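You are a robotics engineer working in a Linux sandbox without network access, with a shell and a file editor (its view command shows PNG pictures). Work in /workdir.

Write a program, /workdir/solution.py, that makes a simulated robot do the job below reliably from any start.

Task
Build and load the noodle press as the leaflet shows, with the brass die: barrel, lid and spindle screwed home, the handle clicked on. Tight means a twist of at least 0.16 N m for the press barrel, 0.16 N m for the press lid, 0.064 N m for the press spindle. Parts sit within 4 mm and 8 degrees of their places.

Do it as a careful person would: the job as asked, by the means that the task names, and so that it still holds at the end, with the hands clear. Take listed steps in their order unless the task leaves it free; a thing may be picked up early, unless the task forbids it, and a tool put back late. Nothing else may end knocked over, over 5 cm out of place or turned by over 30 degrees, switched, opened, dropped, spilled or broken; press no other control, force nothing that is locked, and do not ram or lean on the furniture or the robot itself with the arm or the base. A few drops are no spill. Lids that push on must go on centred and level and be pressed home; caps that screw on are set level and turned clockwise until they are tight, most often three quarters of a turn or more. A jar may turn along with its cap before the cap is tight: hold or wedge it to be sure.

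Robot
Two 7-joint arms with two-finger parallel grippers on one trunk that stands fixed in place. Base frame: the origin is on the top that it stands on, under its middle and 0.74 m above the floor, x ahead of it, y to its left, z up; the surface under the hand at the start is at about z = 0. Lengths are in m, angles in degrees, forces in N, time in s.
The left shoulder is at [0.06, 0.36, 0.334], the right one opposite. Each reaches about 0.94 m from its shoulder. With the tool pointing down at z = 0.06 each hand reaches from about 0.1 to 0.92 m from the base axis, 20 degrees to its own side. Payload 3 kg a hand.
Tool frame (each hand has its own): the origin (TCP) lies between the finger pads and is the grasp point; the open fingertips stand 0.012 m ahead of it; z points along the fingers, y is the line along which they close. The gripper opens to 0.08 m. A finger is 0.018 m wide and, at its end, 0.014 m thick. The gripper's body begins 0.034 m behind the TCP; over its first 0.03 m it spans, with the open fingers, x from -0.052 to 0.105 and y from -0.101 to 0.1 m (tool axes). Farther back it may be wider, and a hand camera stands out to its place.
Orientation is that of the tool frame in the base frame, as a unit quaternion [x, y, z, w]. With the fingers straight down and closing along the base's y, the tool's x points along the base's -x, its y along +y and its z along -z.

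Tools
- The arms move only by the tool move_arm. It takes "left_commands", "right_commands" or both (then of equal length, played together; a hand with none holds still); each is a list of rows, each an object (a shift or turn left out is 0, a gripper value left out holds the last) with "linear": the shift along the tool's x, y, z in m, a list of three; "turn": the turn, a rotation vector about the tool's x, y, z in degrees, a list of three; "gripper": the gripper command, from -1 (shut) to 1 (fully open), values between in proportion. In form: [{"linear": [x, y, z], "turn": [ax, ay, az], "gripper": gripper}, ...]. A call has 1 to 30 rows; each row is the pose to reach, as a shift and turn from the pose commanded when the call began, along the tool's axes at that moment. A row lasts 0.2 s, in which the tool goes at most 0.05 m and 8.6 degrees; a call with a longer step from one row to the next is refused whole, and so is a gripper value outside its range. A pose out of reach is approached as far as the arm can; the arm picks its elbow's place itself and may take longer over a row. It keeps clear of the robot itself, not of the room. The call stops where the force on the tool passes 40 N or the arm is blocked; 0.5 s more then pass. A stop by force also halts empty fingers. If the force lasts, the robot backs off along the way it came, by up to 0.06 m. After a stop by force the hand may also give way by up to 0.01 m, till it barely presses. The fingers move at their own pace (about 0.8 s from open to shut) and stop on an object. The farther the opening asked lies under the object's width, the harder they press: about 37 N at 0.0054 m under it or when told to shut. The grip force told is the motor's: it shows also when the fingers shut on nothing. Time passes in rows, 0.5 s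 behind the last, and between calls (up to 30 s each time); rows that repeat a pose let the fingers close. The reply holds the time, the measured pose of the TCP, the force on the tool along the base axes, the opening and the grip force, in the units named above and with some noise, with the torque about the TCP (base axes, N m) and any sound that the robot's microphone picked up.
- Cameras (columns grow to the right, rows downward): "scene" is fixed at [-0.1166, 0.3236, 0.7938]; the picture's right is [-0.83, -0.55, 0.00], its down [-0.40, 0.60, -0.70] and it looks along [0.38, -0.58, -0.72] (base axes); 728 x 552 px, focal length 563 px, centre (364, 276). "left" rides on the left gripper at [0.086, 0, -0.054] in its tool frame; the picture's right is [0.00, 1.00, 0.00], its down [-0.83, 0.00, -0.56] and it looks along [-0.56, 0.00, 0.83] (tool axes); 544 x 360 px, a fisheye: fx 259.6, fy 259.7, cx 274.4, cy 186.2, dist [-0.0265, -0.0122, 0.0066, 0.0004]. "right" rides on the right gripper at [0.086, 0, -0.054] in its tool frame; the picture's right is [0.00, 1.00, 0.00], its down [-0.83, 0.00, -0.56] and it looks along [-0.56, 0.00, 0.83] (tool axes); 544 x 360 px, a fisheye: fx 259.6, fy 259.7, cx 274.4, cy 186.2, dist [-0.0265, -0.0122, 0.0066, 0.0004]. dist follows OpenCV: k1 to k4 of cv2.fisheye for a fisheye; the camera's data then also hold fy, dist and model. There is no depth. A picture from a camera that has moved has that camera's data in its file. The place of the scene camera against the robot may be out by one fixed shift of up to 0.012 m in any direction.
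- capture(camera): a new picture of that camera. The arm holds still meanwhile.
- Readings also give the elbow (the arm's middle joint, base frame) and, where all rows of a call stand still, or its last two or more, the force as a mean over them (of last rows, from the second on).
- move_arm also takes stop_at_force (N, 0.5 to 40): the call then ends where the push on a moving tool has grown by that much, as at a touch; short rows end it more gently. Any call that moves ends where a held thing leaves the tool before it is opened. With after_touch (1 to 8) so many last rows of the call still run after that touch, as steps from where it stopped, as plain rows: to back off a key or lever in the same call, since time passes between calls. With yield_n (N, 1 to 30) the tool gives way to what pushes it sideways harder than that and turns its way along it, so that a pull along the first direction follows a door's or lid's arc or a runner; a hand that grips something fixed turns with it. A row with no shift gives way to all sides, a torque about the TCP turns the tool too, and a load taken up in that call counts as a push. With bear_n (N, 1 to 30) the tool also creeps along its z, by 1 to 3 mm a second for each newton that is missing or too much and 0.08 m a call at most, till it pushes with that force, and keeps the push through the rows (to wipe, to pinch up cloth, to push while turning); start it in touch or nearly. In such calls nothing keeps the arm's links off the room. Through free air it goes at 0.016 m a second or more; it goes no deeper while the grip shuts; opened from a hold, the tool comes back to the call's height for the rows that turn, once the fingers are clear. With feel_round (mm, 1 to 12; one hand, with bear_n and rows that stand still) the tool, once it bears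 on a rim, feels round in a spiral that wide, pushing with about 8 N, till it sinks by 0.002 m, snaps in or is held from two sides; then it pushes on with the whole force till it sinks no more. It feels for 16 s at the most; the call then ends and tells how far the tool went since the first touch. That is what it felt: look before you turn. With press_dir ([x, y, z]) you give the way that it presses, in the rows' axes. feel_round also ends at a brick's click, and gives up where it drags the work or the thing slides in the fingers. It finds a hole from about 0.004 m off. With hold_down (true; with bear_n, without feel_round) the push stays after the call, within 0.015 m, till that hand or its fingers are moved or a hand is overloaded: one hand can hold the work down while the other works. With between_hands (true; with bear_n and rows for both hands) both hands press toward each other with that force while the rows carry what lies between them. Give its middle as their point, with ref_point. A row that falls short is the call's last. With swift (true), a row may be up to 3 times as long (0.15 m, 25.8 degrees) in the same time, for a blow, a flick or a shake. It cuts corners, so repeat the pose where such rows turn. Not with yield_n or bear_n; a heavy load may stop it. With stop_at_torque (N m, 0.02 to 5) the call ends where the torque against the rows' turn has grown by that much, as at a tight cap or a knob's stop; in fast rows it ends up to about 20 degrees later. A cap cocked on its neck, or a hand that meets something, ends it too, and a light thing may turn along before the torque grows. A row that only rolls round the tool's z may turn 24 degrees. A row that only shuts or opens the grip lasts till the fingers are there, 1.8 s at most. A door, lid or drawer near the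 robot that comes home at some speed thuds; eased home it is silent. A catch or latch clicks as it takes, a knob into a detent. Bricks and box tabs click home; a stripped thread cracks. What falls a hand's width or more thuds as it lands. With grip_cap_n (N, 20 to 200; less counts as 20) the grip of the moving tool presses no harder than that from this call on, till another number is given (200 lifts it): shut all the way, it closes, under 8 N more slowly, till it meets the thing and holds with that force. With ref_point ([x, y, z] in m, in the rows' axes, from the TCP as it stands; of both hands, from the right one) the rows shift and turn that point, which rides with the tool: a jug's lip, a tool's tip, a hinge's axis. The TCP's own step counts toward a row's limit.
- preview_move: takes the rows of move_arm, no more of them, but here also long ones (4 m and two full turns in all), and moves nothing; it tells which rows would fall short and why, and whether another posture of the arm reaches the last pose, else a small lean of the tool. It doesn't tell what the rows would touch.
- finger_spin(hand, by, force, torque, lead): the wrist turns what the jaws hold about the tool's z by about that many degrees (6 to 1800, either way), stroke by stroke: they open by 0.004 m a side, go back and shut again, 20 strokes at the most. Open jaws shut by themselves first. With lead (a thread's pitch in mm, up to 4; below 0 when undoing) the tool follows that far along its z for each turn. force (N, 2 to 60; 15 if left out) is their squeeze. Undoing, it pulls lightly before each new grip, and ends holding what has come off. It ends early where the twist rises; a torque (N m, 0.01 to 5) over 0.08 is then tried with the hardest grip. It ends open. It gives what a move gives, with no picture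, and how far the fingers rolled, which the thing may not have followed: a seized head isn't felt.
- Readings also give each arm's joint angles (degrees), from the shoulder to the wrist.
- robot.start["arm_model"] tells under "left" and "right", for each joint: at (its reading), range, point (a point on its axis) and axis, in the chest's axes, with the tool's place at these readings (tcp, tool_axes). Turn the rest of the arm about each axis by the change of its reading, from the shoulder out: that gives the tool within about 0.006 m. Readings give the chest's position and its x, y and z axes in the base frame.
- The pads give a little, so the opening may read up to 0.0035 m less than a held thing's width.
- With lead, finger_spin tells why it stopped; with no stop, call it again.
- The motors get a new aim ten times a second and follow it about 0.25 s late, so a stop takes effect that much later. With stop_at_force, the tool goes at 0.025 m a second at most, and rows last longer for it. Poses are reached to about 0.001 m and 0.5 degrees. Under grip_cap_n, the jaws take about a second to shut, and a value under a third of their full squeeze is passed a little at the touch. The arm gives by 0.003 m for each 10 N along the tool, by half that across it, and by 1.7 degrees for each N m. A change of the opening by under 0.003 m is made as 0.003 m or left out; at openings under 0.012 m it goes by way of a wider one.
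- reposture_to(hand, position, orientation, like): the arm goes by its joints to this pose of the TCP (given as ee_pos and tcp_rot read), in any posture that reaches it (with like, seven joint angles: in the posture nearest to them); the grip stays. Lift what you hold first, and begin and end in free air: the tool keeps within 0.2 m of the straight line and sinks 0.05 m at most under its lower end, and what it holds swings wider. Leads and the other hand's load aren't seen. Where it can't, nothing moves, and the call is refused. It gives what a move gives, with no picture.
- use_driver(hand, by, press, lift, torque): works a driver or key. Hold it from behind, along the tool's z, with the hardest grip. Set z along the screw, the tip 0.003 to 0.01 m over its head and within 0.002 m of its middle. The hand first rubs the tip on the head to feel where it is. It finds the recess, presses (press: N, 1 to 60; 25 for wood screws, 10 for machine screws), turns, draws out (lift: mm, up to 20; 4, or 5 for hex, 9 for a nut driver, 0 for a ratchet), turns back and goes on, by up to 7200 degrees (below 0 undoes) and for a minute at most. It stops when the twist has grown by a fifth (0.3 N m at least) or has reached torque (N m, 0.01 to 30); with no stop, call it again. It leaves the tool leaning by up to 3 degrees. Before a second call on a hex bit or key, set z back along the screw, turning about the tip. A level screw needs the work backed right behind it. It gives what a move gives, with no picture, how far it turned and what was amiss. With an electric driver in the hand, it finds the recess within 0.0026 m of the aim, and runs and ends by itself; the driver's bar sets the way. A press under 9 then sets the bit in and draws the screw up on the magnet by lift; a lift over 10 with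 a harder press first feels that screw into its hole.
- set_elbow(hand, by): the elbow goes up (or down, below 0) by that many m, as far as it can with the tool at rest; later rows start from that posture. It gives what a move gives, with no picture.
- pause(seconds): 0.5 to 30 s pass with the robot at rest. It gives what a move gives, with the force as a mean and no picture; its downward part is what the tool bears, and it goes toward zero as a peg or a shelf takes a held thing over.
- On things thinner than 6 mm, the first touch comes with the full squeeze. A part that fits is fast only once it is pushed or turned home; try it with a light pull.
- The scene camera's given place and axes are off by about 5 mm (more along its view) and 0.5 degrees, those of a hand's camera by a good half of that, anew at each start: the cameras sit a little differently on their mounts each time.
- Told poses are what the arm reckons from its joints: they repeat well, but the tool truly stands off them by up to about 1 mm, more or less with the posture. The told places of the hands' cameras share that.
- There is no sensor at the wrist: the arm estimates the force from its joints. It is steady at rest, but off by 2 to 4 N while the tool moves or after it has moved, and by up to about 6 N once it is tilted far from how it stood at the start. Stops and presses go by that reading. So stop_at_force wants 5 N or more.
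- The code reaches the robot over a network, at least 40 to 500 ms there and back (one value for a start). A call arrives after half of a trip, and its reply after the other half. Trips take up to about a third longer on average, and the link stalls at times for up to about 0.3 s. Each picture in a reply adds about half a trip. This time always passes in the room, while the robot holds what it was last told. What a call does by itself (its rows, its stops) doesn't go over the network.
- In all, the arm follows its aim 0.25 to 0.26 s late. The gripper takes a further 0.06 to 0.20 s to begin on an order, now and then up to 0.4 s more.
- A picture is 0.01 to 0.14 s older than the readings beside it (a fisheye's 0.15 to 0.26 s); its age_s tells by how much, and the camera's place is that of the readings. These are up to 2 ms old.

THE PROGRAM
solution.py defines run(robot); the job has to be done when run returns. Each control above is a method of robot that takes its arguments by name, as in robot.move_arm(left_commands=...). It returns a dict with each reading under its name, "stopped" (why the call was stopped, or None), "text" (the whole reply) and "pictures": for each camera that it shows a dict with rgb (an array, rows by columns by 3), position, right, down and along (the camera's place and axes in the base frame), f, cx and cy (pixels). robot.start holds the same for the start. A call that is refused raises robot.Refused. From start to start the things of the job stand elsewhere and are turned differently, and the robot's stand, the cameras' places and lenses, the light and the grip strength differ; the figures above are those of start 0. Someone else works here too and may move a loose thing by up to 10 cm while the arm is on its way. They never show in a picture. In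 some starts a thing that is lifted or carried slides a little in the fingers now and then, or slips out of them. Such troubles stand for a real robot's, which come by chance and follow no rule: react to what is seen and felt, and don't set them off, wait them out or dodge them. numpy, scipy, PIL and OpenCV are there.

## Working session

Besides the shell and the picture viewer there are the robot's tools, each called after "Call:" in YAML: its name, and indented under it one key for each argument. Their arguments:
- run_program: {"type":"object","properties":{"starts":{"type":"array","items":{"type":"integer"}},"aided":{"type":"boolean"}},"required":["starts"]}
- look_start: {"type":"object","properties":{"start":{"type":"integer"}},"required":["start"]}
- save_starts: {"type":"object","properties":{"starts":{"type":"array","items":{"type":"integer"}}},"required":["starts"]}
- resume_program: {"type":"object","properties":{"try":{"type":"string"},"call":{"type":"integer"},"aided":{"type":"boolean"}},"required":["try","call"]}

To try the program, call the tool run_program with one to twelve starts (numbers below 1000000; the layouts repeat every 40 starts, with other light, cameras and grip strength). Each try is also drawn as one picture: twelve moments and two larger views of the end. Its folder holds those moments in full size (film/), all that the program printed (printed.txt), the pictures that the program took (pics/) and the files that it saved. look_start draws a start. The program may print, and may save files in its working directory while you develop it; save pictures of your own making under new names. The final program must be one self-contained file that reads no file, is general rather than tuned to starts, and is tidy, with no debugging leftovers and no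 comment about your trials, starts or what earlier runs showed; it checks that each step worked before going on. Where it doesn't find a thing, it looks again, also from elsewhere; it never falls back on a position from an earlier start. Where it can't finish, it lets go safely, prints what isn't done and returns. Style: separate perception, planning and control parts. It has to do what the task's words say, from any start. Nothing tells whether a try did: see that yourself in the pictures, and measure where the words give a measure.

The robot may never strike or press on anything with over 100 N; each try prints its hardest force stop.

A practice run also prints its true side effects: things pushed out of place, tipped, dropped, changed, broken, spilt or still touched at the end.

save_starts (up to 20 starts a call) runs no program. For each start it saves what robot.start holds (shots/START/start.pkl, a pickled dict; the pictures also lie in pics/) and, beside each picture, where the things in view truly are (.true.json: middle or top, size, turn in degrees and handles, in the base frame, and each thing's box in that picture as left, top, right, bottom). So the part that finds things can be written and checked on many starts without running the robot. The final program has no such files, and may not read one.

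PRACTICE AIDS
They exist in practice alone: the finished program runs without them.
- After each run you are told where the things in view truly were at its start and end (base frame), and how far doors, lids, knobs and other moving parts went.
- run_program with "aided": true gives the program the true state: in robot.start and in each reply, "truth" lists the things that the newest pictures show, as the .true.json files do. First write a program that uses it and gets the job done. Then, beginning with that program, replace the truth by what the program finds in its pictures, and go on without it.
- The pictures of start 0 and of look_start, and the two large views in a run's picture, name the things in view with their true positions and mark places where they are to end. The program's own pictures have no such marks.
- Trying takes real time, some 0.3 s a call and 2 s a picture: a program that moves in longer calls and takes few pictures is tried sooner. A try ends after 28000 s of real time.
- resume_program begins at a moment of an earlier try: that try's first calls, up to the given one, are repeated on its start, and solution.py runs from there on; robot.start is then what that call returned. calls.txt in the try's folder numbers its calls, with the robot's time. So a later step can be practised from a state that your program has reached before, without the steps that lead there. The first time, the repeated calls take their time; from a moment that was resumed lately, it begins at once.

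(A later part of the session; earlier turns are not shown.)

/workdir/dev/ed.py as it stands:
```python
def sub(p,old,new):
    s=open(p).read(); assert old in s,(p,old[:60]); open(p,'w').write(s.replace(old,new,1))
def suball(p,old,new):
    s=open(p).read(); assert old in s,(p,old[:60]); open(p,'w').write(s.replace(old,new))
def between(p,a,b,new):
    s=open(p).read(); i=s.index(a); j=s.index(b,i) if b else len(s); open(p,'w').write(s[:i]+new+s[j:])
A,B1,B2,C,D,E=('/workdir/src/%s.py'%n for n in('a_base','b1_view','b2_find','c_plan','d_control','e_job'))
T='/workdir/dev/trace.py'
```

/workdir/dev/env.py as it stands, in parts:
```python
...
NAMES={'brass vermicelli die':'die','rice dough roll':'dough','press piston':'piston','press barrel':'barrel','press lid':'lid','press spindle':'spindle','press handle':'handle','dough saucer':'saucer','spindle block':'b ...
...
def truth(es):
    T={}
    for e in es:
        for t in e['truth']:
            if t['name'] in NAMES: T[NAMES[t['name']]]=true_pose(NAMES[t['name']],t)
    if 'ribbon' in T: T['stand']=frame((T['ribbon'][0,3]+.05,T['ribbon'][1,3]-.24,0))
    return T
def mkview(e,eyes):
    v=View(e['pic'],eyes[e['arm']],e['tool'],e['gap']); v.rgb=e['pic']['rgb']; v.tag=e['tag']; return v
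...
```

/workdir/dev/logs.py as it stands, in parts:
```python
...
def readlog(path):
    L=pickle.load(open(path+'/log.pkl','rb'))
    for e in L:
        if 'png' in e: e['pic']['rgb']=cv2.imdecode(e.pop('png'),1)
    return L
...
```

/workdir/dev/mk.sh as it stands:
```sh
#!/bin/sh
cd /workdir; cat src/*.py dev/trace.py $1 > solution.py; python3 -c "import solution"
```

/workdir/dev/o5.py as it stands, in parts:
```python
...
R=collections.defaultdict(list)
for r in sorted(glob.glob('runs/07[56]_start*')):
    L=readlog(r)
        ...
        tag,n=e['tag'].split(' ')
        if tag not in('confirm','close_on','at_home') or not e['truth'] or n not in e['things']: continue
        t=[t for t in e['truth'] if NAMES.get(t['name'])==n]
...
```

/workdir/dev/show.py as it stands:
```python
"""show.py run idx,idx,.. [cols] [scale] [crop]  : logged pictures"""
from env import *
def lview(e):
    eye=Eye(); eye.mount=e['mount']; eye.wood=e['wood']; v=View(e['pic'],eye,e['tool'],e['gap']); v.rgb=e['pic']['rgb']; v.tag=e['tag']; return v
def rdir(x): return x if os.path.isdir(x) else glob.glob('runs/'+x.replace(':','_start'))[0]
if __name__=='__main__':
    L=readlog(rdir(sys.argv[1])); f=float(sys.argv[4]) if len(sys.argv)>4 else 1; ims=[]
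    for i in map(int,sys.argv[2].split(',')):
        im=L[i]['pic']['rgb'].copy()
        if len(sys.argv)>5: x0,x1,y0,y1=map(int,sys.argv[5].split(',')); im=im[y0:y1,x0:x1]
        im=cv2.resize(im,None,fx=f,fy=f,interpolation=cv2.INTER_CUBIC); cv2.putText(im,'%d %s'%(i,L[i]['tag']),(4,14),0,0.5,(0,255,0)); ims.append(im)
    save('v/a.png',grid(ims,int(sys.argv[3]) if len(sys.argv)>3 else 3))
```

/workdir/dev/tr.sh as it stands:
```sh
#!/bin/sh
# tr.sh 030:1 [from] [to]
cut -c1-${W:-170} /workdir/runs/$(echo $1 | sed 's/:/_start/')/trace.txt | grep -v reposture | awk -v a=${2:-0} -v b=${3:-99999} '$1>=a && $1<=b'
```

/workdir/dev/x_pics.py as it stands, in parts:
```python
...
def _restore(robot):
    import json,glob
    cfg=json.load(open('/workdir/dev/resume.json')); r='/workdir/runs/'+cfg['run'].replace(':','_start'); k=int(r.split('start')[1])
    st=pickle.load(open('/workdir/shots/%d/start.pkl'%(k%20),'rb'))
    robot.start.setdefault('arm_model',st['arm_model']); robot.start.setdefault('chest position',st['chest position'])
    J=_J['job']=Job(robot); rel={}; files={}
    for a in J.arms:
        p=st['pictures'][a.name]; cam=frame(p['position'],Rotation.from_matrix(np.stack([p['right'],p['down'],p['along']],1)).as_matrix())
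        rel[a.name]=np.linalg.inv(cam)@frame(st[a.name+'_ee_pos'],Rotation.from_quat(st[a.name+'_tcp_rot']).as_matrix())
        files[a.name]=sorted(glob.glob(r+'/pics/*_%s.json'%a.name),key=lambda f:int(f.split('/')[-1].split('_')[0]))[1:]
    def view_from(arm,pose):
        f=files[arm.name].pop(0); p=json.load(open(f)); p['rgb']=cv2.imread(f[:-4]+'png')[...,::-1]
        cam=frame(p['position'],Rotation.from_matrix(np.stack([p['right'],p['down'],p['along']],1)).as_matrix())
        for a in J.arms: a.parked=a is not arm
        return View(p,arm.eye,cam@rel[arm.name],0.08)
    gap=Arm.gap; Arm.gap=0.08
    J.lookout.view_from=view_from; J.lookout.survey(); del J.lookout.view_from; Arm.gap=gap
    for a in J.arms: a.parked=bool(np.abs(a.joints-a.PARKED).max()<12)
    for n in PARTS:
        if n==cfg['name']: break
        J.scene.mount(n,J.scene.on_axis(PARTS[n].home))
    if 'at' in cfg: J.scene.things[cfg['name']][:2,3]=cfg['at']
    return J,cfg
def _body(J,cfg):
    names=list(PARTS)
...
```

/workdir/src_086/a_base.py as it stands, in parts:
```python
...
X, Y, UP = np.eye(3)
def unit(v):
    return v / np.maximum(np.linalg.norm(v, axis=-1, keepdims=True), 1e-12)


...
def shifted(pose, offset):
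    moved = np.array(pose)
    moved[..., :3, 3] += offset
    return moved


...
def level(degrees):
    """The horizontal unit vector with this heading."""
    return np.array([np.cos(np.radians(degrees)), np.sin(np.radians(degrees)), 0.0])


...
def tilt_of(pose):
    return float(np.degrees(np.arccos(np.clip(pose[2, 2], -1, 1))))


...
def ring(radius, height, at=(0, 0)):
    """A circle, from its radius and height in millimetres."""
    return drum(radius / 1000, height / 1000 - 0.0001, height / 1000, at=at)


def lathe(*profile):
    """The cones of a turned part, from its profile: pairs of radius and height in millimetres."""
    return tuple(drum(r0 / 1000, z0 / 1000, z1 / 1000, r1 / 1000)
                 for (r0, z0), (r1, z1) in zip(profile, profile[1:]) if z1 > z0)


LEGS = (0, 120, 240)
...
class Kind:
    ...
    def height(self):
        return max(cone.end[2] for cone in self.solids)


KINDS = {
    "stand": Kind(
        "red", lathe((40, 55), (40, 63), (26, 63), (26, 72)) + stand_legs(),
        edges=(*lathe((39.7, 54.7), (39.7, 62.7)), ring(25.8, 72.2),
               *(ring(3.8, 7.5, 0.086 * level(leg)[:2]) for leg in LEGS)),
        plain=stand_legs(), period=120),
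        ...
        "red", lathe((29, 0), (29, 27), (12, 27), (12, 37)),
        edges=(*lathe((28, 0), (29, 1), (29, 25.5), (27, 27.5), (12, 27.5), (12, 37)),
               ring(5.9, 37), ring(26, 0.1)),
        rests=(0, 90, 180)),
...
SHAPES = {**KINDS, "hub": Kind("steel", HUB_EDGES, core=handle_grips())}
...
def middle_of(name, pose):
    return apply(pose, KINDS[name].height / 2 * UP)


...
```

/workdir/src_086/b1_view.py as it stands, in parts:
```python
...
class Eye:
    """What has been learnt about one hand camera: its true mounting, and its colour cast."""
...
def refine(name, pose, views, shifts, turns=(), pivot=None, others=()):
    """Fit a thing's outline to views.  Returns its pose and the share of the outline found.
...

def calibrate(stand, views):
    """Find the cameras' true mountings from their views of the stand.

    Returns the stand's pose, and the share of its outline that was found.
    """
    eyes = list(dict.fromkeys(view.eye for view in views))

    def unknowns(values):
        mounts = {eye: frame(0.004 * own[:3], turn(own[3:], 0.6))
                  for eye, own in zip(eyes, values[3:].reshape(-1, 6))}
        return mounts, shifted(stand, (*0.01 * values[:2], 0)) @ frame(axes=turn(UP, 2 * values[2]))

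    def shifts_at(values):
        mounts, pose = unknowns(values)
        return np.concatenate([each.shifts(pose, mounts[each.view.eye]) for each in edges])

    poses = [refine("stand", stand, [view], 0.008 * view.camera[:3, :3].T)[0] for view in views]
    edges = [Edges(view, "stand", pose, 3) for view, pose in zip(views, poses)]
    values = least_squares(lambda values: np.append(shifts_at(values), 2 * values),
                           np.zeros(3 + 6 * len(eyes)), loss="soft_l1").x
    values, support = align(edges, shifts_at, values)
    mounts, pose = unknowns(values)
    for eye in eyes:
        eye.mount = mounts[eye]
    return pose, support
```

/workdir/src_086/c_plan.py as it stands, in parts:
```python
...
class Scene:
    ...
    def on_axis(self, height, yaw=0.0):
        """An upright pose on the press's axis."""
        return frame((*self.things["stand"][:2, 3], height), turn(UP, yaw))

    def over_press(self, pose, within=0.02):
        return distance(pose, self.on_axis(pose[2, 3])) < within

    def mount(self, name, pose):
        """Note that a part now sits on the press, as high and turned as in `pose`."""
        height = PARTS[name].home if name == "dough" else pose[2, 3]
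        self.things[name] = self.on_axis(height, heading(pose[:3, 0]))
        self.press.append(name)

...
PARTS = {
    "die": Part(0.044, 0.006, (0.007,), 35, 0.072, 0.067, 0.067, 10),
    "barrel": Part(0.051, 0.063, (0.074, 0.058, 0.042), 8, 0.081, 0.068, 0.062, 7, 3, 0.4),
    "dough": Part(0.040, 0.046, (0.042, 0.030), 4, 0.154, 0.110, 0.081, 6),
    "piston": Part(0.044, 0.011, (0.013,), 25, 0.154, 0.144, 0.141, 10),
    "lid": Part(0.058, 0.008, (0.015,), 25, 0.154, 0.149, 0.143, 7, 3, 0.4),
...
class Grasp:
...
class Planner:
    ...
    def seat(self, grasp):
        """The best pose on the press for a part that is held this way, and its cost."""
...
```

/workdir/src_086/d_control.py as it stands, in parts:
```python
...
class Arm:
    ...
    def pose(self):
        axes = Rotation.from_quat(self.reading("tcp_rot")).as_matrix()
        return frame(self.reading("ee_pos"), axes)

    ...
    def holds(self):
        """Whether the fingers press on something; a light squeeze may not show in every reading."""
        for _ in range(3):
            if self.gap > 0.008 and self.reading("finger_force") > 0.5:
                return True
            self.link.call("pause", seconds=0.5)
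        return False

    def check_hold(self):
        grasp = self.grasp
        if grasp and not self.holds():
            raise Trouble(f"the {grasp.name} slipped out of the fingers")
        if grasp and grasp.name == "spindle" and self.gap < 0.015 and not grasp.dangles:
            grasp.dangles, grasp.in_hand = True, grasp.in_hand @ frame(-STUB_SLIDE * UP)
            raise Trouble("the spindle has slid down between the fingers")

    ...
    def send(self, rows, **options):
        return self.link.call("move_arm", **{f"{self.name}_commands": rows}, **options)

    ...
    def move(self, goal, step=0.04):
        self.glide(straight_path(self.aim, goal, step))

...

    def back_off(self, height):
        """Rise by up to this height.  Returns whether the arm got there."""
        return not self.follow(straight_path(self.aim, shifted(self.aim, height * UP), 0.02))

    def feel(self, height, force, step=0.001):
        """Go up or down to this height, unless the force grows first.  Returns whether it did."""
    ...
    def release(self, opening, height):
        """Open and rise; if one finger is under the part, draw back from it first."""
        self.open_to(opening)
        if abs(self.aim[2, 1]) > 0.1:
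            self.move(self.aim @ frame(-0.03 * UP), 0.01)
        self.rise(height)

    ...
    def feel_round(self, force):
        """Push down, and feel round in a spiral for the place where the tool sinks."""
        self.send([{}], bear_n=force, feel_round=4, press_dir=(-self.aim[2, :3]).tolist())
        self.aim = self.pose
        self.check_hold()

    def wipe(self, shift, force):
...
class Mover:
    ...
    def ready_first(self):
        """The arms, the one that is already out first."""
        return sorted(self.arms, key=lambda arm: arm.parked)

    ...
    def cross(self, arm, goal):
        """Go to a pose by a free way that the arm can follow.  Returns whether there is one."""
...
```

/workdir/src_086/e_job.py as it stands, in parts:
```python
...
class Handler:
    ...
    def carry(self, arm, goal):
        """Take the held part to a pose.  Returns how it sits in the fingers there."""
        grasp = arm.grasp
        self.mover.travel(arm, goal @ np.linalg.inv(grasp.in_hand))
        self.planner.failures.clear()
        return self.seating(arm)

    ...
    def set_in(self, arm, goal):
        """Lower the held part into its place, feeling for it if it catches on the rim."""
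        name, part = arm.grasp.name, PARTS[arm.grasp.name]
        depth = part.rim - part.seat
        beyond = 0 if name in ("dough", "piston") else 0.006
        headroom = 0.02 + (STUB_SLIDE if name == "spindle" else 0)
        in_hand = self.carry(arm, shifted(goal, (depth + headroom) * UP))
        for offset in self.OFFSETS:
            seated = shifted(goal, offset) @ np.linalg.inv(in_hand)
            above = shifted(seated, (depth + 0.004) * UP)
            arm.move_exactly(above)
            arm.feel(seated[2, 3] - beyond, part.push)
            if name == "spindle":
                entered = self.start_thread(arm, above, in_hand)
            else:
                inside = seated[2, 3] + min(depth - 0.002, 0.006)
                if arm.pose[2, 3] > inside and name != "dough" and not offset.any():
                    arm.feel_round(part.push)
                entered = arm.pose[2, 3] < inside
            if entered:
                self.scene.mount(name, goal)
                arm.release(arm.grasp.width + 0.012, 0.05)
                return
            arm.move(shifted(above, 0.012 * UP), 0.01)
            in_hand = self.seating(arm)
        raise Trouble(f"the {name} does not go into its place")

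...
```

```bash
cd /workdir && cat > dev/o6.py <<'E'
from show import *
import collections
def stand(z1,z2,z3,zf,r1=39.7,r3=25.8,rf=86): return (*lathe((r1,z1),(r1,z2)),ring(r3,z3),*(ring(3.8,zf,rf/1000*level(leg)[:2]) for leg in LEGS))
VAR=eval(sys.argv[1]); R={k:collections.defaultdict(list) for k in range(len(VAR))}
for r in sorted(glob.glob('runs/07[56]_start*')):
    L=readlog(r); eyes={a:Eye() for a in('left','right')}
    for a in eyes: eyes[a].wood=[e for e in L if e['arm']==a][-1]['wood']
    cal=[e for e in L if e['tag'].startswith('calibrate')]; cv=[mkview(e,eyes) for e in cal]; W=[]
    for i,e in enumerate(L):
        tag,n=e['tag'].split(' ')
        if tag not in('confirm','close_on','at_home') or not e['truth'] or n not in e['things']: continue
        t=[t for t in e['truth'] if NAMES.get(t['name'])==n]
        if not t: continue
        t=t[0]; p=e['things'][n]
        if abs(t['tilt']-tilt_of(p))>4 or np.linalg.norm(middle_of(n,p)-t['centre'])>.008 or (tag=='at_home' and n in('dough',)): continue
        if tag=='at_home': p=shifted(p,(0,0,PARTS[n].home-p[2,3]))
        else: p=shifted(p,(*(np.array(t['centre'])-middle_of(n,p))[:2],0))
        W.append((n,tag,p,mkview(e,eyes)))
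    T=truth(L[:8]).get('stand')
    for k,var in enumerate(VAR):
        SHAPES['stand']=replace(KINDS['stand'],edges=stand(*var))
        for y in eyes.values(): y.mount=np.eye(4)
        st,s=calibrate(cal[0]['things']['stand'],cv)
        for y in eyes.values(): R[k]['a mount',''].append((*1000*y.mount[:3,3],100*s))
        for n,tag,p,v in W:
            ax=unit(np.cross(v.tool[:3,1],v.tool[:3,2])*(1,1,0))
            if tag=='at_home': p=p.copy(); p[:2,3]=st[:2,3]; g,s=refine(n,p,[v],[.004*UP]); R[k][n,tag].append((1000*(g-p)[2,3],))
            else: g,s=refine(n,p,[v],[.004*X,.004*Y]); R[k][n,tag].append((1000*(g-p)[:3,3]@ax,))
for key in sorted(R[0]): print('%-22s'%str(key),' | '.join('%s %s'%(np.median(R[k][key],0).round(1),np.std(R[k][key],0).round(1)) for k in R))
E
timeout 560 python3 dev/o6.py "[(54.7,62.7,72.2,7.5),(53.7,61.7,71.2,6.5),(54.7,62.7,72.2,6.0),(54,62,72,6.5,40,26)]"
```

```text
('a mount', '')        [-0.   0.9 -2.1 77.1] [1.7 1.7 3.4 3.9] | [-0.   0.4 -1.3 77. ] [1.7 1.7 3.4 3.9] | [-0.   1.1 -2.  76. ] [1.7 1.7 3.4 3.6] | [-0.   0.7 -2.6 76.4] [1.7 1.7 3.4 3.7]
('barrel', 'at_home')  [0.7] [0.7] | [-0.3] [0.7] | [0.7] [0.8] | [0.3] [0.7]
('barrel', 'close_on') [-1.4] [1.3] | [-1.] [1.1] | [-1.5] [1.3] | [-1.] [1.3]
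('barrel', 'confirm')  [-1.] [1.3] | [-0.3] [1.3] | [-1.] [1.3] | [-0.7] [1.3]
('die', 'at_home')     [1.2] [0.5] | [0.2] [0.5] | [1.2] [0.5] | [1.] [0.5]
('die', 'close_on')    [-1.5] [1.1] | [-0.4] [1.] | [-1.5] [1.1] | [-1.3] [1.1]
('die', 'confirm')     [-1.] [0.8] | [-0.3] [0.8] | [-0.9] [0.8] | [-0.7] [0.8]
('dough', 'close_on')  [-1.9] [1.5] | [-1.3] [2.] | [-1.7] [1.6] | [-1.6] [1.6]
('dough', 'confirm')   [-0.3] [1.] | [0.6] [1.] | [-0.3] [1.] | [-0.] [1.]
('handle', 'at_home')  [1.1] [0.3] | [0.1] [0.3] | [1.1] [0.3] | [0.9] [0.3]
('handle', 'close_on') [-1.9] [1.2] | [-0.2] [0.9] | [-2.] [1.1] | [-1.7] [1.2]
('handle', 'confirm')  [-0.6] [0.9] | [-0.2] [1.] | [-0.7] [1.] | [-0.4] [0.9]
('lid', 'at_home')     [0.6] [0.4] | [-0.4] [0.4] | [0.6] [0.4] | [0.5] [0.4]
('lid', 'close_on')    [-0.9] [1.3] | [0.] [1.5] | [-1.] [1.3] | [-0.7] [1.4]
('lid', 'confirm')     [-0.9] [1.5] | [-0.1] [1.4] | [-0.8] [1.5] | [-0.7] [1.5]
('piston', 'at_home')  [0.] [0.5] | [-1.] [0.5] | [0.] [0.5] | [-0.2] [0.4]
('piston', 'close_on') [-1.] [1.2] | [0.1] [1.] | [-1.1] [0.8] | [-0.8] [1.1]
('piston', 'confirm')  [-0.8] [0.7] | [-0.] [0.7] | [-0.8] [0.7] | [-0.5] [0.7]
('spindle', 'close_on') [-1.4] [1.1] | [0.5] [1.1] | [-1.6] [1.2] | [-1.4] [1.1]
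('spindle', 'confirm') [-0.5] [1.] | [0.1] [1.] | [-0.5] [1.] | [-0.2] [1.]
```

```bash
cd /workdir && python3 - <<'E'
exec(open('/workdir/dev/ed.py').read())
sub(A,'''lathe((39.7, 54.7), (39.7, 62.7)), ring(25.8, 72.2),
               *(ring(3.8, 7.5,''','''lathe((39.7, 53.7), (39.7, 61.7)), ring(25.8, 71.2),
               *(ring(3.8, 6.5,''')
sub(A,'''        edges=(*lathe((28, 0), (29, 1), (29, 25.5), (27, 27.5), (12, 27.5), (12, 37)),
               ring(5.9, 37), ring(26, 0.1)),''','''        edges=(*lathe((29.5, 0), (29, 25.5), (27, 27.5), (12, 27.5), (12, 37)),
               ring(5.9, 37), ring(25.5, 0.1)),''')
sub(D,'''        """Push down, and feel round in a spiral for the place where the tool sinks."""
        self.send([{}], bear_n=force, feel_round=4, press_dir=(-self.aim[2, :3]).tolist())
        self.aim = self.pose
        self.check_hold()
''','''        """Push down and feel round in a spiral.  Returns whether the tool found itself in a seat."""
        reply = self.send([{}], bear_n=force, feel_round=4, press_dir=(-self.aim[2, :3]).tolist())
        self.aim = self.pose
        self.check_hold()
        return "held from two sides" in (reply["stopped"] or "")
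''')
sub(D,'''    def back_off(self, height):''','''    def caught(self, height):
        """Rise by feel to this height.  Returns whether something held the hand back."""
        return self.feel(height, 15, step=0.004)

    def back_off(self, height):''')
sub(E,'''                inside = seated[2, 3] + min(depth - 0.002, 0.006)
                if arm.pose[2, 3] > inside and name != "dough" and not offset.any():
                    arm.feel_round(part.push)
                entered = arm.pose[2, 3] < inside
            if entered:
                self.scene.mount(name, goal)
                arm.release(arm.grasp.width + 0.012, 0.05)
                return
            arm.move(shifted(above, 0.012 * UP), 0.01)
            in_hand''','''                inside = seated[2, 3] + min(depth - 0.002, 0.006)
                if arm.pose[2, 3] > inside and name != "dough" and not offset.any():
                    if arm.feel_round(part.push):
                        inside = seated[2, 3] + 0.007
                entered = arm.pose[2, 3] < inside
            if entered or arm.caught(above[2, 3] + 0.012):
                self.scene.mount(name, goal)
                arm.release(arm.grasp.width + 0.012, 0.05)
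                return
            in_hand''')
sub(E,'''        grasp = arm.grasp
        if grasp and arm.holds():
            arm.back_off(0.02)
            goal,''','''        grasp = arm.grasp
        if grasp and arm.holds() and not (arm.caught(arm.aim[2, 3] + 0.02)
                                          and self.scene.over_press(arm.pose @ grasp.in_hand)):
            goal,''')
E
awk 'length>100' src/*.py; grep -h "move_arm stopped in row 1 " runs/0[3-8]*/trace.txt | sed 's/.*hand): //' | cut -c1-110 | sort | uniq -c | sort -rn | head
```

```text
        """Push down and feel round in a spiral.  Returns whether the tool found itself in a seat."""
    115 it sank and bears again, or is held from two sides; the commanded pose is now the measured one  
     24 the held thing left the tool; the commanded   
     14 the held thing left the tool; the commanded p  
      7 the force on the tool passed its limit at 40 N (the readings are from after the stop); the commanded pose is n
      1 it sank and bears again, or is held from two sides; the commanded pose is now the measured one snap 
```

```bash
cd /workdir && python3 - <<'E'
exec(open('/workdir/dev/ed.py').read())
sub(D,'"""Push down and feel round in a spiral.  Returns whether the tool found itself in a seat."""','"""Push down and feel round in a spiral.  Returns whether that found a seat."""')
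E
dev/mk.sh dev/x_pics.py
```

```text
(no output)
```

Call:
resume_program:
  try: "086_start207"
  call: 333
  aided: true

```text
start 207: the program ran to its end; ended at 912 s after 56 calls; force stops 0; side effects: none; picture: runs/088_start207/film.png
truly, at the start (base frame, m): brass vermicelli die middle [0.386, 0.185, 0.007], turned 150.0 degrees; rice dough roll middle [0.433, 0.319, 0.034], turned 101.0 degrees; press piston middle [0.46, -0.082, 0.012], turned 78.0 degrees; press barrel middle [0.421, 0.085, 0.027], turned -123.0 degrees; press lid middle [0.182, 0.016, 0.019], turned -143.0 degrees; press spindle middle [0.364, -0.039, 0.056], turned -94.0 degrees; press handle middle [0.246, -0.138, 0.012], turned -47.0 degrees; leaflet middle [0.653, 0.162, 0.133], turned -88.0 degrees; dough saucer middle [0.433, 0.319, 0.007], turned 101.0 degrees; gas knob middle [0.475, 0.63, 0.014], turned -135.0 degrees; steel ribbon die middle [0.26, 0.38, 0.007], turned -90.0 degrees
truly, at the end (base frame, m): press piston middle [0.309, 0.14, 0.153], turned 62.0 degrees; press barrel middle [0.31, 0.14, 0.108], turned 73.0 degrees; press lid middle [0.31, 0.14, 0.162], turned -81.0 degrees; press spindle middle [0.364, -0.039, 0.056], turned -94.0 degrees; press handle middle [0.246, -0.138, 0.012], turned -47.0 degrees
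done
```

```bash
cd /workdir && W=170 dev/tr.sh 088:207 | head -24
```

```text
 724.3  press [309.0, 139.5, -0.0] [0.6, 1.2, -3.4] [0.4, 0.9, -2.3]
 724.3 RECOVER lid [0.304, -0.344, 0.09]
 752.2  see 1 lid 0.43 True err [-1.4, 0.9, -1.0] tilt 90/90
 752.2 FIT lid
 752.2  plan lid left press lean 15->75 open 0.076 cost 2.0 cpu 0.4
 762.1  see 2 lid 0.50 True err [-1.3, -0.8, -1.0] tilt 90/90
 771.3  gripped 3 0.39/1.00 moved [-0.1, -0.0, -0.0] 0.0 deg err [-1.4, -0.9, 0.0] tilt 90/90 gap 0.0582 
 781.0  slide 4 0.50 [-0.1, 0.0, 0.0] 0.1 deg err [-0.1, 0.5, 2.1] tilt 0/0 (before err [-0.0, 0.5, 2.0] tilt 0/0)
 788.0   feel True to 0.1579 at [309.3, 139.9, 166.5] part z 0.1516 [-2.1, 1.3, -1.0]
 841.2    finger_spin   310.0
 842.1    elbow [50.0, 16.0, 13.0, 125.0, -6.0, 40.0, 93.0] -> [50.0, 16.0, 13.0, 125.0, -6.0, 40.0, 93.0]
 842.1   spin right False [310.0, 139.6, 167.0]
 870.0    finger_spin   310.0
 870.9    elbow [43.0, 16.0, 21.0, 126.0, -9.0, 39.0, 45.0] -> [43.0, 16.0, 21.0, 126.0, -9.0, 39.0, 45.0]
 870.9   spin right False [309.5, 139.6, 164.5]
 895.8    finger_spin the twist at the wrist rose to the torque asked for  100.0
 897.0    elbow [25.0, 20.0, 39.0, 125.0, -19.0, 41.0, -67.0] -> [39.0, 17.0, 25.0, 125.0, -11.0, 40.0, -72.0]
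 897.0   spin right True [310.2, 139.7, 164.2]
 899.7  on_press 5 0.62/0.83 moved [-0.0, -0.0, 1.0] 0.0 deg err [-1.0, -0.5, -1.5] tilt 0/0 gap 0.0729 
 912.3 END
```

```bash
cd /workdir && python3 - <<'E'
s=open('dev/x_pics.py').read()
s=s.replace("    return J,cfg\n","    if 'hold' in cfg:\n        a=J.mover.ready_first[0]; a.grasp=Grasp(a,cfg['name'],a.pose,np.linalg.inv(a.pose)@J.scene.on_axis(cfg['hold']),PARTS[cfg['name']].width,.076,1)\n    return J,cfg\n")
open('dev/x_pics.py','w').write(s)
E
echo '{"run":"086:207","name":"lid","at":[0.29,-0.38],"count":1,"hold":0.152}' > dev/resume.json; dev/mk.sh dev/x_pics.py
```

```text
(no output)
```

Call:
resume_program:
  try: "086_start207"
  call: 478
  aided: true

```text
start 207: the program ran to its end; ended at 1450 s after 197 calls; force stops 0; side effects: none; picture: runs/089_start207/film.png
truly, at the start (base frame, m): brass vermicelli die middle [0.386, 0.185, 0.007], turned 150.0 degrees; rice dough roll middle [0.433, 0.319, 0.034], turned 101.0 degrees; press piston middle [0.46, -0.082, 0.012], turned 78.0 degrees; press barrel middle [0.421, 0.085, 0.027], turned -123.0 degrees; press lid middle [0.182, 0.016, 0.019], turned -143.0 degrees; press spindle middle [0.364, -0.039, 0.056], turned -94.0 degrees; press handle middle [0.246, -0.138, 0.012], turned -47.0 degrees; leaflet middle [0.653, 0.162, 0.133], turned -88.0 degrees; dough saucer middle [0.433, 0.319, 0.007], turned 101.0 degrees; gas knob middle [0.475, 0.63, 0.014], turned -135.0 degrees; steel ribbon die middle [0.26, 0.38, 0.007], turned -90.0 degrees
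truly, at the end (base frame, m): press piston middle [0.309, 0.14, 0.153], turned 62.0 degrees; press barrel middle [0.31, 0.14, 0.108], turned 73.0 degrees; press lid middle [0.31, 0.14, 0.162], turned -150.0 degrees; press spindle middle [0.364, -0.039, 0.056], turned -94.0 degrees; press handle middle [0.246, -0.138, 0.012], turned -47.0 degrees
Trying again, as the lid can't be taken where it lies.
done
```

```bash
cd /workdir && W=170 dev/tr.sh 089:207 | head -34
```

```text
 948.5  press [309.0, 139.5, -0.0] [0.6, 1.2, -3.4] [0.4, 0.9, -2.3]
 948.5 RECOVER lid [0.311, 0.139, 0.184]
 966.2   feel False to 0.2039 at [310.8, 139.3, 204.3] part z 0.1724 [-2.6, 2.8, -2.0]
 966.2   no cross left [0.31, 0.14, 0.2] [-45.0, 36.0, 56.0, 137.0, 30.0, 91.0, -145.0] -> [0.29, -0.38, 0.07] [57.0, 88.0, 0.0, 35.0, 88.0, 93.0, -123.0]
 979.2   no cross left [0.32, -0.24, 0.4] [65.0, 17.0, 2.0, 86.0, -1.0, 77.0, 66.0] -> [0.29, -0.38, 0.07] [57.0, 88.0, 0.0, 35.0, 88.0, 93.0, -123.0]
 979.2 TROUBLE there is no free way for the left arm
 979.2 FIT lid
 979.2  plan lid left press lean 0->0 open 0.076 cost 1.9 cpu 0.5
 985.7  see 0 lid 0.02 False err [-47.5, -22.9, -63.5] tilt 0/89
 996.7  see 2 lid 0.04 False err [110.0, -2.7, -232.0] tilt 90/110
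1009.9  on_press 4 0.10/0.08 moved [-6.8, 0.8, -10.1] 10.9 deg err [25.9, -12.6, -113.8] tilt 11/90 gap 0.0577 
1009.9  on_press 4 0.10/0.06 moved [-6.1, -1.7, 1.3] 16.9 deg err [25.1, -12.5, -114.6] tilt 17/90 gap 0.0577 
1025.8  see 6 lid 0.00 False err [-244.0, -115.0, -96.5] tilt 0/75
1072.9  see 14 lid 0.13 True err [357.7, -781.7, -340.5] tilt 0/87
1072.9  plan lid NONE
1072.9 TROUBLE the lid can't be taken where it lies
1072.9 RECOVER lid [0.35, -0.5, 0.36]
1096.9  on_press 16 0.06/0.01 moved [3.7, -4.0, 7.1] 8.0 deg err [354.3, -795.7, -204.8] tilt 8/87 gap 0.0800 
1096.9  on_press 16 0.05/0.01 moved [7.5, -7.2, 9.5] 4.3 deg err [352.0, -797.6, -196.0] tilt 4/87 gap 0.0800 
1108.4  see 18 lid 0.00 False err [48.0, -928.0, -340.5] tilt 0/87
1119.9  on_press 20 0.07/0.01 moved [4.2, -4.5, 6.6] 11.1 deg err [351.5, -796.7, -204.4] tilt 11/87 gap 0.0800 
1119.9  on_press 20 0.05/0.01 moved [8.3, -7.4, 10.2] 3.8 deg err [351.1, -797.9, -196.7] tilt 4/87 gap 0.0800 
1132.9  see 22 lid 0.00 False err [48.0, -928.0, -340.5] tilt 0/87
1178.6  see 30 lid 0.29 True err [-39.8, -342.2, -331.0] tilt 90/111
1178.6  plan lid NONE
1178.6  shove lid left push [357.5, 195.2, 37.1] [-30.9, -16.5, 0.0] lean 59 swing 210 cpu 21.0
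1211.1  on_press 31 0.05/0.54 moved [4.8, -0.0, -2.9] 0.0 deg err [-61.8, -64.2, 4.7] tilt 90/118 gap 0.0798 
1211.1  see 31 lid 0.42 True err [-9.8, -14.1, -1.0] tilt 90/118
1225.5  see 33 saucer 0.61 True err [-2.0, 0.4, -0.5] tilt 0/0
1225.5  see 33 lid 0.42 True err [-2.3, 1.4, -0.5] tilt 180/180
1225.5  plan lid left table [0.505, 0.498, 0.029] tilt 90 lean 30->60 open 0.076 cost 3.4 cpu 13.5
1247.6  see 34 lid 0.31 True err [-0.8, -0.8, -0.5] tilt 180/180
1259.7  gripped 35 0.33/1.00 moved [-2.5, -0.0, 1.4] 0.0 deg err [-3.6, -0.4, -0.5] tilt 180/180 gap 0.0577 
1272.1  slide 36 0.52 [-0.4, -0.0, 0.2] 0.2 deg err [-0.0, 0.3, -1.3] tilt 90/90 (before err [-0.0, 0.3, -0.9] tilt 90/90)
```

```bash
cd /workdir && dev/mk.sh && cat dev/sum.sh
```

```text
#!/bin/sh
# sum.sh 041 : troubles and oddities of all starts of a run
for d in /workdir/runs/$1_start*; do echo "== $(basename $d) $(tail -1 $d/trace.txt | cut -c1-7)"; cut -c1-${W:-150} $d/trace.txt | awk '
/FIT/{if(n>1)print "   ("name": "n" set-in tries)"; name=$3; n=0}
/ feel .* part z/{if(name!="spindle")n++}
/ orbit /{n++}
/TROUBLE|CLIMB|RECOVER|NONE| shove |no cross|REFUSED|table \[|False err|thud|crack|left the tool/{print}
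/ slide /{if($4<0.15 || $8>2.5)print}
END{if(n>1)print "   ("name": "n" set-in tries)"}'; done
```

Call:
run_program:
  starts: [212,213,214,215,216,217,218,219,220,221,222,223]
  aided: true

```text
start 212: the program ran to its end; ended at 873 s after 356 calls; force stops 0; side effects: none; picture: runs/090_start212/film.png
truly, at the start (base frame, m): brass vermicelli die middle [0.111, 0.122, 0.007], turned -94.0 degrees; rice dough roll middle [0.278, 0.477, 0.034], turned 82.0 degrees; press piston middle [0.119, -0.113, 0.012], turned -5.0 degrees; press barrel middle [0.382, 0.227, 0.027], turned -20.0 degrees; press lid middle [0.332, -0.003, 0.019], turned -162.0 degrees; press spindle middle [0.228, -0.061, 0.056], turned -55.0 degrees; press handle middle [0.347, -0.157, 0.012], turned -96.0 degrees; leaflet middle [0.551, 0.188, 0.133], turned -90.0 degrees
truly, at the end (base frame, m): press piston middle [0.21, 0.14, 0.153], turned 146.0 degrees; press barrel middle [0.21, 0.14, 0.108], turned 30.0 degrees; press lid middle [0.21, 0.14, 0.162], turned -118.0 degrees; press spindle middle [0.21, 0.14, 0.217], turned 120.0 degrees; press handle middle [0.21, 0.14, 0.264], turned -90.0 degrees; brass flame ring middle [0.175, 0.89, 0.008], turned -90.0 degrees
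Trying again, as the die slipped out of the fingers.
The press is built and loaded.

start 213: the program ran to its end; ended at 832 s after 352 calls; force stops 0; side effects: none; picture: runs/090_start213/film.png
truly, at the start (base frame, m): brass vermicelli die middle [0.286, 0.091, 0.007], turned 99.0 degrees; rice dough roll middle [0.394, 0.238, 0.034], turned 93.0 degrees; press piston middle [0.442, 0.075, 0.012], turned 166.0 degrees; press barrel middle [0.411, -0.113, 0.027], turned 33.0 degrees; press lid middle [0.224, -0.275, 0.019], turned -35.0 degrees; press spindle middle [0.442, -0.246, 0.056], turned -66.0 degrees; press handle middle [0.249, -0.407, 0.012], turned 57.0 degrees; leaflet middle [0.656, -0.12, 0.133], turned -95.0 degrees; spindle block middle [0.442, -0.246, 0.015], turned 114.0 degrees; dough saucer middle [0.394, 0.238, 0.007], turned 93.0 degrees
truly, at the end (base frame, m): press barrel middle [0.31, -0.06, 0.108], turned -165.0 degrees; press lid middle [0.31, -0.06, 0.162], turned -22.0 degrees; press spindle middle [0.31, -0.06, 0.217], turned 15.0 degrees; press handle middle [0.31, -0.06, 0.264], turned 90.0 degrees
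The press is built and loaded.

start 214: the program ran to its end; ended at 932 s after 355 calls; force stops 1, the hardest at 40 N; side effects: none; picture: runs/090_start214/film.png
truly, at the start (base frame, m): brass vermicelli die middle [0.231, 0.144, 0.007], turned -165.0 degrees; rice dough roll middle [0.393, 0.082, 0.034], turned 100.0 degrees; press piston middle [0.289, -0.523, 0.012], turned -107.0 degrees; press barrel middle [0.147, -0.207, 0.027], turned -88.0 degrees; press lid middle [0.421, -0.428, 0.019], turned 109.0 degrees; press spindle middle [0.319, -0.388, 0.056], turned -113.0 degrees; press handle middle [0.559, -0.545, 0.012], turned 170.0 degrees; leaflet middle [0.615, -0.077, 0.133], turned -98.0 degrees; spindle block middle [0.319, -0.388, 0.015], turned 67.0 degrees; dough saucer middle [0.393, 0.082, 0.007], turned 100.0 degrees
truly, at the end (base frame, m): press lid middle [0.31, -0.21, 0.162], turned 138.0 degrees; press handle middle [0.31, -0.21, 0.264], turned -90.0 degrees
The press is built and loaded.

start 215: the program ran to its end; ended at 941 s after 374 calls; force stops 1, the hardest at 40 N; side effects: none; picture: runs/090_start215/film.png
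truly, at the start (base frame, m): brass vermicelli die middle [0.125, 0.023, 0.007], turned 148.0 degrees; rice dough roll middle [0.453, 0.453, 0.034], turned 83.0 degrees; press piston middle [0.146, 0.159, 0.012], turned 67.0 degrees; press barrel middle [0.347, 0.148, 0.027], turned 46.0 degrees; press lid middle [0.272, -0.209, 0.019], turned -61.0 degrees; press spindle middle [0.342, -0.002, 0.056], turned -94.0 degrees; press handle middle [0.377, -0.173, 0.012], turned 73.0 degrees; leaflet middle [0.566, 0.125, 0.133], turned -89.0 degrees; dough saucer middle [0.453, 0.453, 0.007], turned 83.0 degrees; spindle block middle [0.342, -0.002, 0.015], turned 86.0 degrees
truly, at the end (base frame, m): press piston middle [0.26, 0.19, 0.153], turned -37.0 degrees; press barrel middle [0.26, 0.19, 0.108], turned -30.0 degrees; press lid middle [0.26, 0.19, 0.162], turned 28.0 degrees; press spindle middle [0.26, 0.19, 0.217], turned -30.0 degrees; press handle middle [0.26, 0.19, 0.264], turned 90.0 degrees
The press is built and loaded.

start 216: the program ran to its end; ended at 779 s after 320 calls; force stops 0; side effects: none; picture: runs/090_start216/film.png
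truly, at the start (base frame, m): brass vermicelli die middle [0.377, 0.02, 0.007], turned 128.0 degrees; rice dough roll middle [0.336, 0.235, 0.034], turned 76.0 degrees; press piston middle [0.195, -0.19, 0.012], turned -71.0 degrees; press barrel middle [0.457, -0.095, 0.027], turned 57.0 degrees; press lid middle [0.376, -0.21, 0.019], turned 114.0 degrees; press spindle middle [0.309, -0.33, 0.056], turned -114.0 degrees; press handle middle [0.428, -0.465, 0.012], turned 157.0 degrees; leaflet middle [0.63, -0.101, 0.133], turned -89.0 degrees; spindle block middle [0.309, -0.33, 0.015], turned 66.0 degrees
truly, at the end (base frame, m): press barrel middle [0.31, -0.11, 0.108], turned 179.0 degrees; press lid middle [0.31, -0.11, 0.162], turned 83.0 degrees; press spindle middle [0.31, -0.11, 0.217], turned 0.0 degrees; press handle middle [0.31, -0.11, 0.264], turned -90.0 degrees
The press is built and loaded.

start 217: the program ran to its end; ended at 866 s after 358 calls; force stops 0; side effects: none; picture: runs/090_start217/film.png
truly, at the start (base frame, m): brass vermicelli die middle [0.362, 0.011, 0.007], turned -87.0 degrees; rice dough roll middle [0.378, 0.182, 0.034], turned 67.0 degrees; press piston middle [0.387, -0.266, 0.012], turned 35.0 degrees; press lid middle [0.385, -0.131, 0.019], turned 134.0 degrees; press spindle middle [0.245, -0.214, 0.056], turned -112.0 degrees; press handle middle [0.281, -0.372, 0.012], turned -63.0 degrees; leaflet middle [0.665, 0.028, 0.133], turned -89.0 degrees
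truly, at the end (base frame, m): press barrel middle [0.31, -0.06, 0.108], turned 120.0 degrees; press lid middle [0.31, -0.06, 0.162], turned -93.0 degrees; press spindle middle [0.31, -0.06, 0.217], turned 16.0 degrees; press handle middle [0.31, -0.06, 0.264], turned -90.0 degrees
Trying again, as the dough slipped out of the fingers.
The press is built and loaded.

start 218: the program ran to its end; ended at 846 s after 337 calls; force stops 0; side effects: none; picture: runs/090_start218/film.png
truly, at the start (base frame, m): brass vermicelli die middle [0.515, 0.201, 0.007], turned -82.0 degrees; rice dough roll middle [0.458, 0.374, 0.034], turned 59.0 degrees; press piston middle [0.342, -0.123, 0.012], turned 35.0 degrees; press barrel middle [0.29, 0.255, 0.027], turned 15.0 degrees; press lid middle [0.445, 0.123, 0.019], turned 89.0 degrees; press spindle middle [0.314, 0.016, 0.056], turned -51.0 degrees; press handle middle [0.302, -0.227, 0.012], turned 176.0 degrees; leaflet middle [0.662, 0.064, 0.133], turned -92.0 degrees; dough saucer middle [0.458, 0.374, 0.007], turned 59.0 degrees; spindle block middle [0.314, 0.016, 0.015], turned 129.0 degrees; steel ribbon die middle [0.26, 0.38, 0.007], turned -90.0 degrees
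truly, at the end (base frame, m): press barrel middle [0.31, 0.14, 0.108], turned -30.0 degrees; press lid middle [0.31, 0.14, 0.162], turned 13.0 degrees; press spindle middle [0.31, 0.14, 0.217], turned 44.0 degrees; press handle middle [0.31, 0.14, 0.264], turned -91.0 degrees
The press is built and loaded.

start 219: the program ran to its end; ended at 844 s after 337 calls; force stops 0; side effects: none; picture: runs/090_start219/film.png
truly, at the start (base frame, m): brass vermicelli die middle [0.414, 0.212, 0.007], turned -55.0 degrees; rice dough roll middle [0.38, 0.521, 0.034], turned 117.0 degrees; press piston middle [0.411, 0.054, 0.012], turned 56.0 degrees; press barrel middle [0.278, 0.267, 0.027], turned 151.0 degrees; press lid middle [0.235, -0.163, 0.019], turned -156.0 degrees; press spindle middle [0.314, -0.007, 0.056], turned -110.0 degrees; press handle middle [0.149, 0.076, 0.012], turned -108.0 degrees; leaflet middle [0.598, 0.244, 0.133], turned -92.0 degrees; dough saucer middle [0.38, 0.521, 0.007], turned 117.0 degrees; steel ribbon die middle [0.21, 0.43, 0.007], turned -90.0 degrees; spindle block middle [0.314, -0.007, 0.015], turned 70.0 degrees
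truly, at the end (base frame, m): press piston middle [0.26, 0.19, 0.153], turned 116.0 degrees; press barrel middle [0.26, 0.19, 0.108], turned -30.0 degrees; press lid middle [0.26, 0.19, 0.162], turned -112.0 degrees; press spindle middle [0.26, 0.19, 0.217], turned -30.0 degrees; press handle middle [0.26, 0.19, 0.264], turned -90.0 degrees
The press is built and loaded.

start 220: the program ran to its end; ended at 864 s after 324 calls; force stops 0; side effects: none; picture: runs/090_start220/film.png
truly, at the start (base frame, m): brass vermicelli die middle [0.476, 0.22, 0.007], turned 51.0 degrees; rice dough roll middle [0.423, 0.415, 0.034], turned 81.0 degrees; press piston middle [0.45, -0.302, 0.012], turned 72.0 degrees; press barrel middle [0.335, 0.281, 0.027], turned -132.0 degrees; press lid middle [0.265, -0.21, 0.019], turned -52.0 degrees; press spindle middle [0.382, -0.08, 0.056], turned -73.0 degrees; press handle middle [0.446, -0.186, 0.012], turned -11.0 degrees; leaflet middle [0.625, 0.221, 0.133], turned -89.0 degrees; spindle block middle [0.382, -0.08, 0.015], turned 107.0 degrees; dough saucer middle [0.423, 0.415, 0.007], turned 81.0 degrees
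truly, at the end (base frame, m): press piston middle [0.31, 0.141, 0.153], turned 115.0 degrees; press barrel middle [0.31, 0.14, 0.108], turned -30.0 degrees; press lid middle [0.31, 0.14, 0.162], turned -23.0 degrees; press spindle middle [0.31, 0.14, 0.217], turned 46.0 degrees; press handle middle [0.31, 0.14, 0.264], turned 91.0 degrees
The press is built and loaded.

start 221: the program ran to its end; ended at 890 s after 333 calls; force stops 1, the hardest at 40 N; side effects: none; picture: runs/090_start221/film.png
truly, at the start (base frame, m): brass vermicelli die middle [0.367, 0.255, 0.007], turned 23.0 degrees; rice dough roll middle [0.4, 0.456, 0.034], turned 58.0 degrees; press piston middle [0.43, -0.163, 0.012], turned -149.0 degrees; press barrel middle [0.438, 0.141, 0.027], turned -128.0 degrees; press lid middle [0.304, -0.157, 0.019], turned -96.0 degrees; press spindle middle [0.464, 0.0, 0.056], turned -78.0 degrees; press handle middle [0.447, -0.284, 0.012], turned -8.0 degrees; leaflet middle [0.659, 0.044, 0.133], turned -95.0 degrees; spindle block middle [0.464, 0.0, 0.015], turned 102.0 degrees
truly, at the end (base frame, m): press piston middle [0.31, 0.14, 0.153], turned -104.0 degrees; press barrel middle [0.31, 0.14, 0.108], turned -60.0 degrees; press lid middle [0.31, 0.14, 0.162], turned -82.0 degrees; press spindle middle [0.31, 0.14, 0.217], turned 35.0 degrees; press handle middle [0.31, 0.14, 0.264], turned 90.0 degrees
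The press is built and loaded.

start 222: the program ran to its end; ended at 892 s after 374 calls; force stops 0; side effects: none; picture: runs/090_start222/film.png
truly, at the start (base frame, m): brass vermicelli die middle [0.221, 0.065, 0.007], turned -22.0 degrees; rice dough roll middle [0.377, 0.484, 0.034], turned 115.0 degrees; press piston middle [0.179, 0.152, 0.012], turned -140.0 degrees; press barrel middle [0.407, 0.285, 0.027], turned -112.0 degrees; press lid middle [0.225, -0.118, 0.019], turned 71.0 degrees; press spindle middle [0.337, 0.064, 0.056], turned -110.0 degrees; press handle middle [0.393, -0.125, 0.012], turned -50.0 degrees; leaflet middle [0.608, 0.146, 0.133], turned -91.0 degrees; spindle block middle [0.337, 0.064, 0.015], turned 70.0 degrees; dough saucer middle [0.377, 0.484, 0.007], turned 115.0 degrees; steel ribbon die middle [0.26, 0.38, 0.007], turned -90.0 degrees
truly, at the end (base frame, m): press piston middle [0.31, 0.14, 0.153], turned 130.0 degrees; press barrel middle [0.31, 0.14, 0.108], turned 30.0 degrees; press lid middle [0.31, 0.14, 0.162], turned 100.0 degrees; press spindle middle [0.31, 0.14, 0.217], turned -24.0 degrees; press handle middle [0.31, 0.14, 0.264], turned -90.0 degrees
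Trying again, as the spindle slipped out of the fingers.
The press is built and loaded.

start 223: the program ran to its end; ended at 950 s after 356 calls; force stops 0; side effects: none; picture: runs/090_start223/film.png
truly, at the start (base frame, m): brass vermicelli die middle [0.093, 0.117, 0.007], turned -113.0 degrees; rice dough roll middle [0.384, 0.359, 0.034], turned 87.0 degrees; press piston middle [0.259, -0.161, 0.012], turned -87.0 degrees; press barrel middle [0.395, 0.157, 0.027], turned -50.0 degrees; press lid middle [0.235, 0.144, 0.019], turned -67.0 degrees; press spindle middle [0.316, -0.067, 0.056], turned -70.0 degrees; press handle middle [0.399, -0.135, 0.012], turned 88.0 degrees; leaflet middle [0.654, 0.113, 0.133], turned -88.0 degrees; dough saucer middle [0.384, 0.359, 0.007], turned 87.0 degrees; steel ribbon die middle [0.26, 0.28, 0.007], turned -90.0 degrees; gas knob middle [0.475, 0.53, 0.014], turned -135.0 degrees; inner cap middle [0.39, 0.535, 0.007], turned -90.0 degrees; spindle block middle [0.316, -0.067, 0.015], turned 110.0 degrees
truly, at the end (base frame, m): press barrel middle [0.31, 0.04, 0.108], turned 165.0 degrees; press lid middle [0.31, 0.04, 0.162], turned -52.0 degrees; press spindle middle [0.31, 0.04, 0.217], turned -45.0 degrees; press handle middle [0.31, 0.04, 0.264], turned 90.0 degrees
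The press is built and loaded.
```

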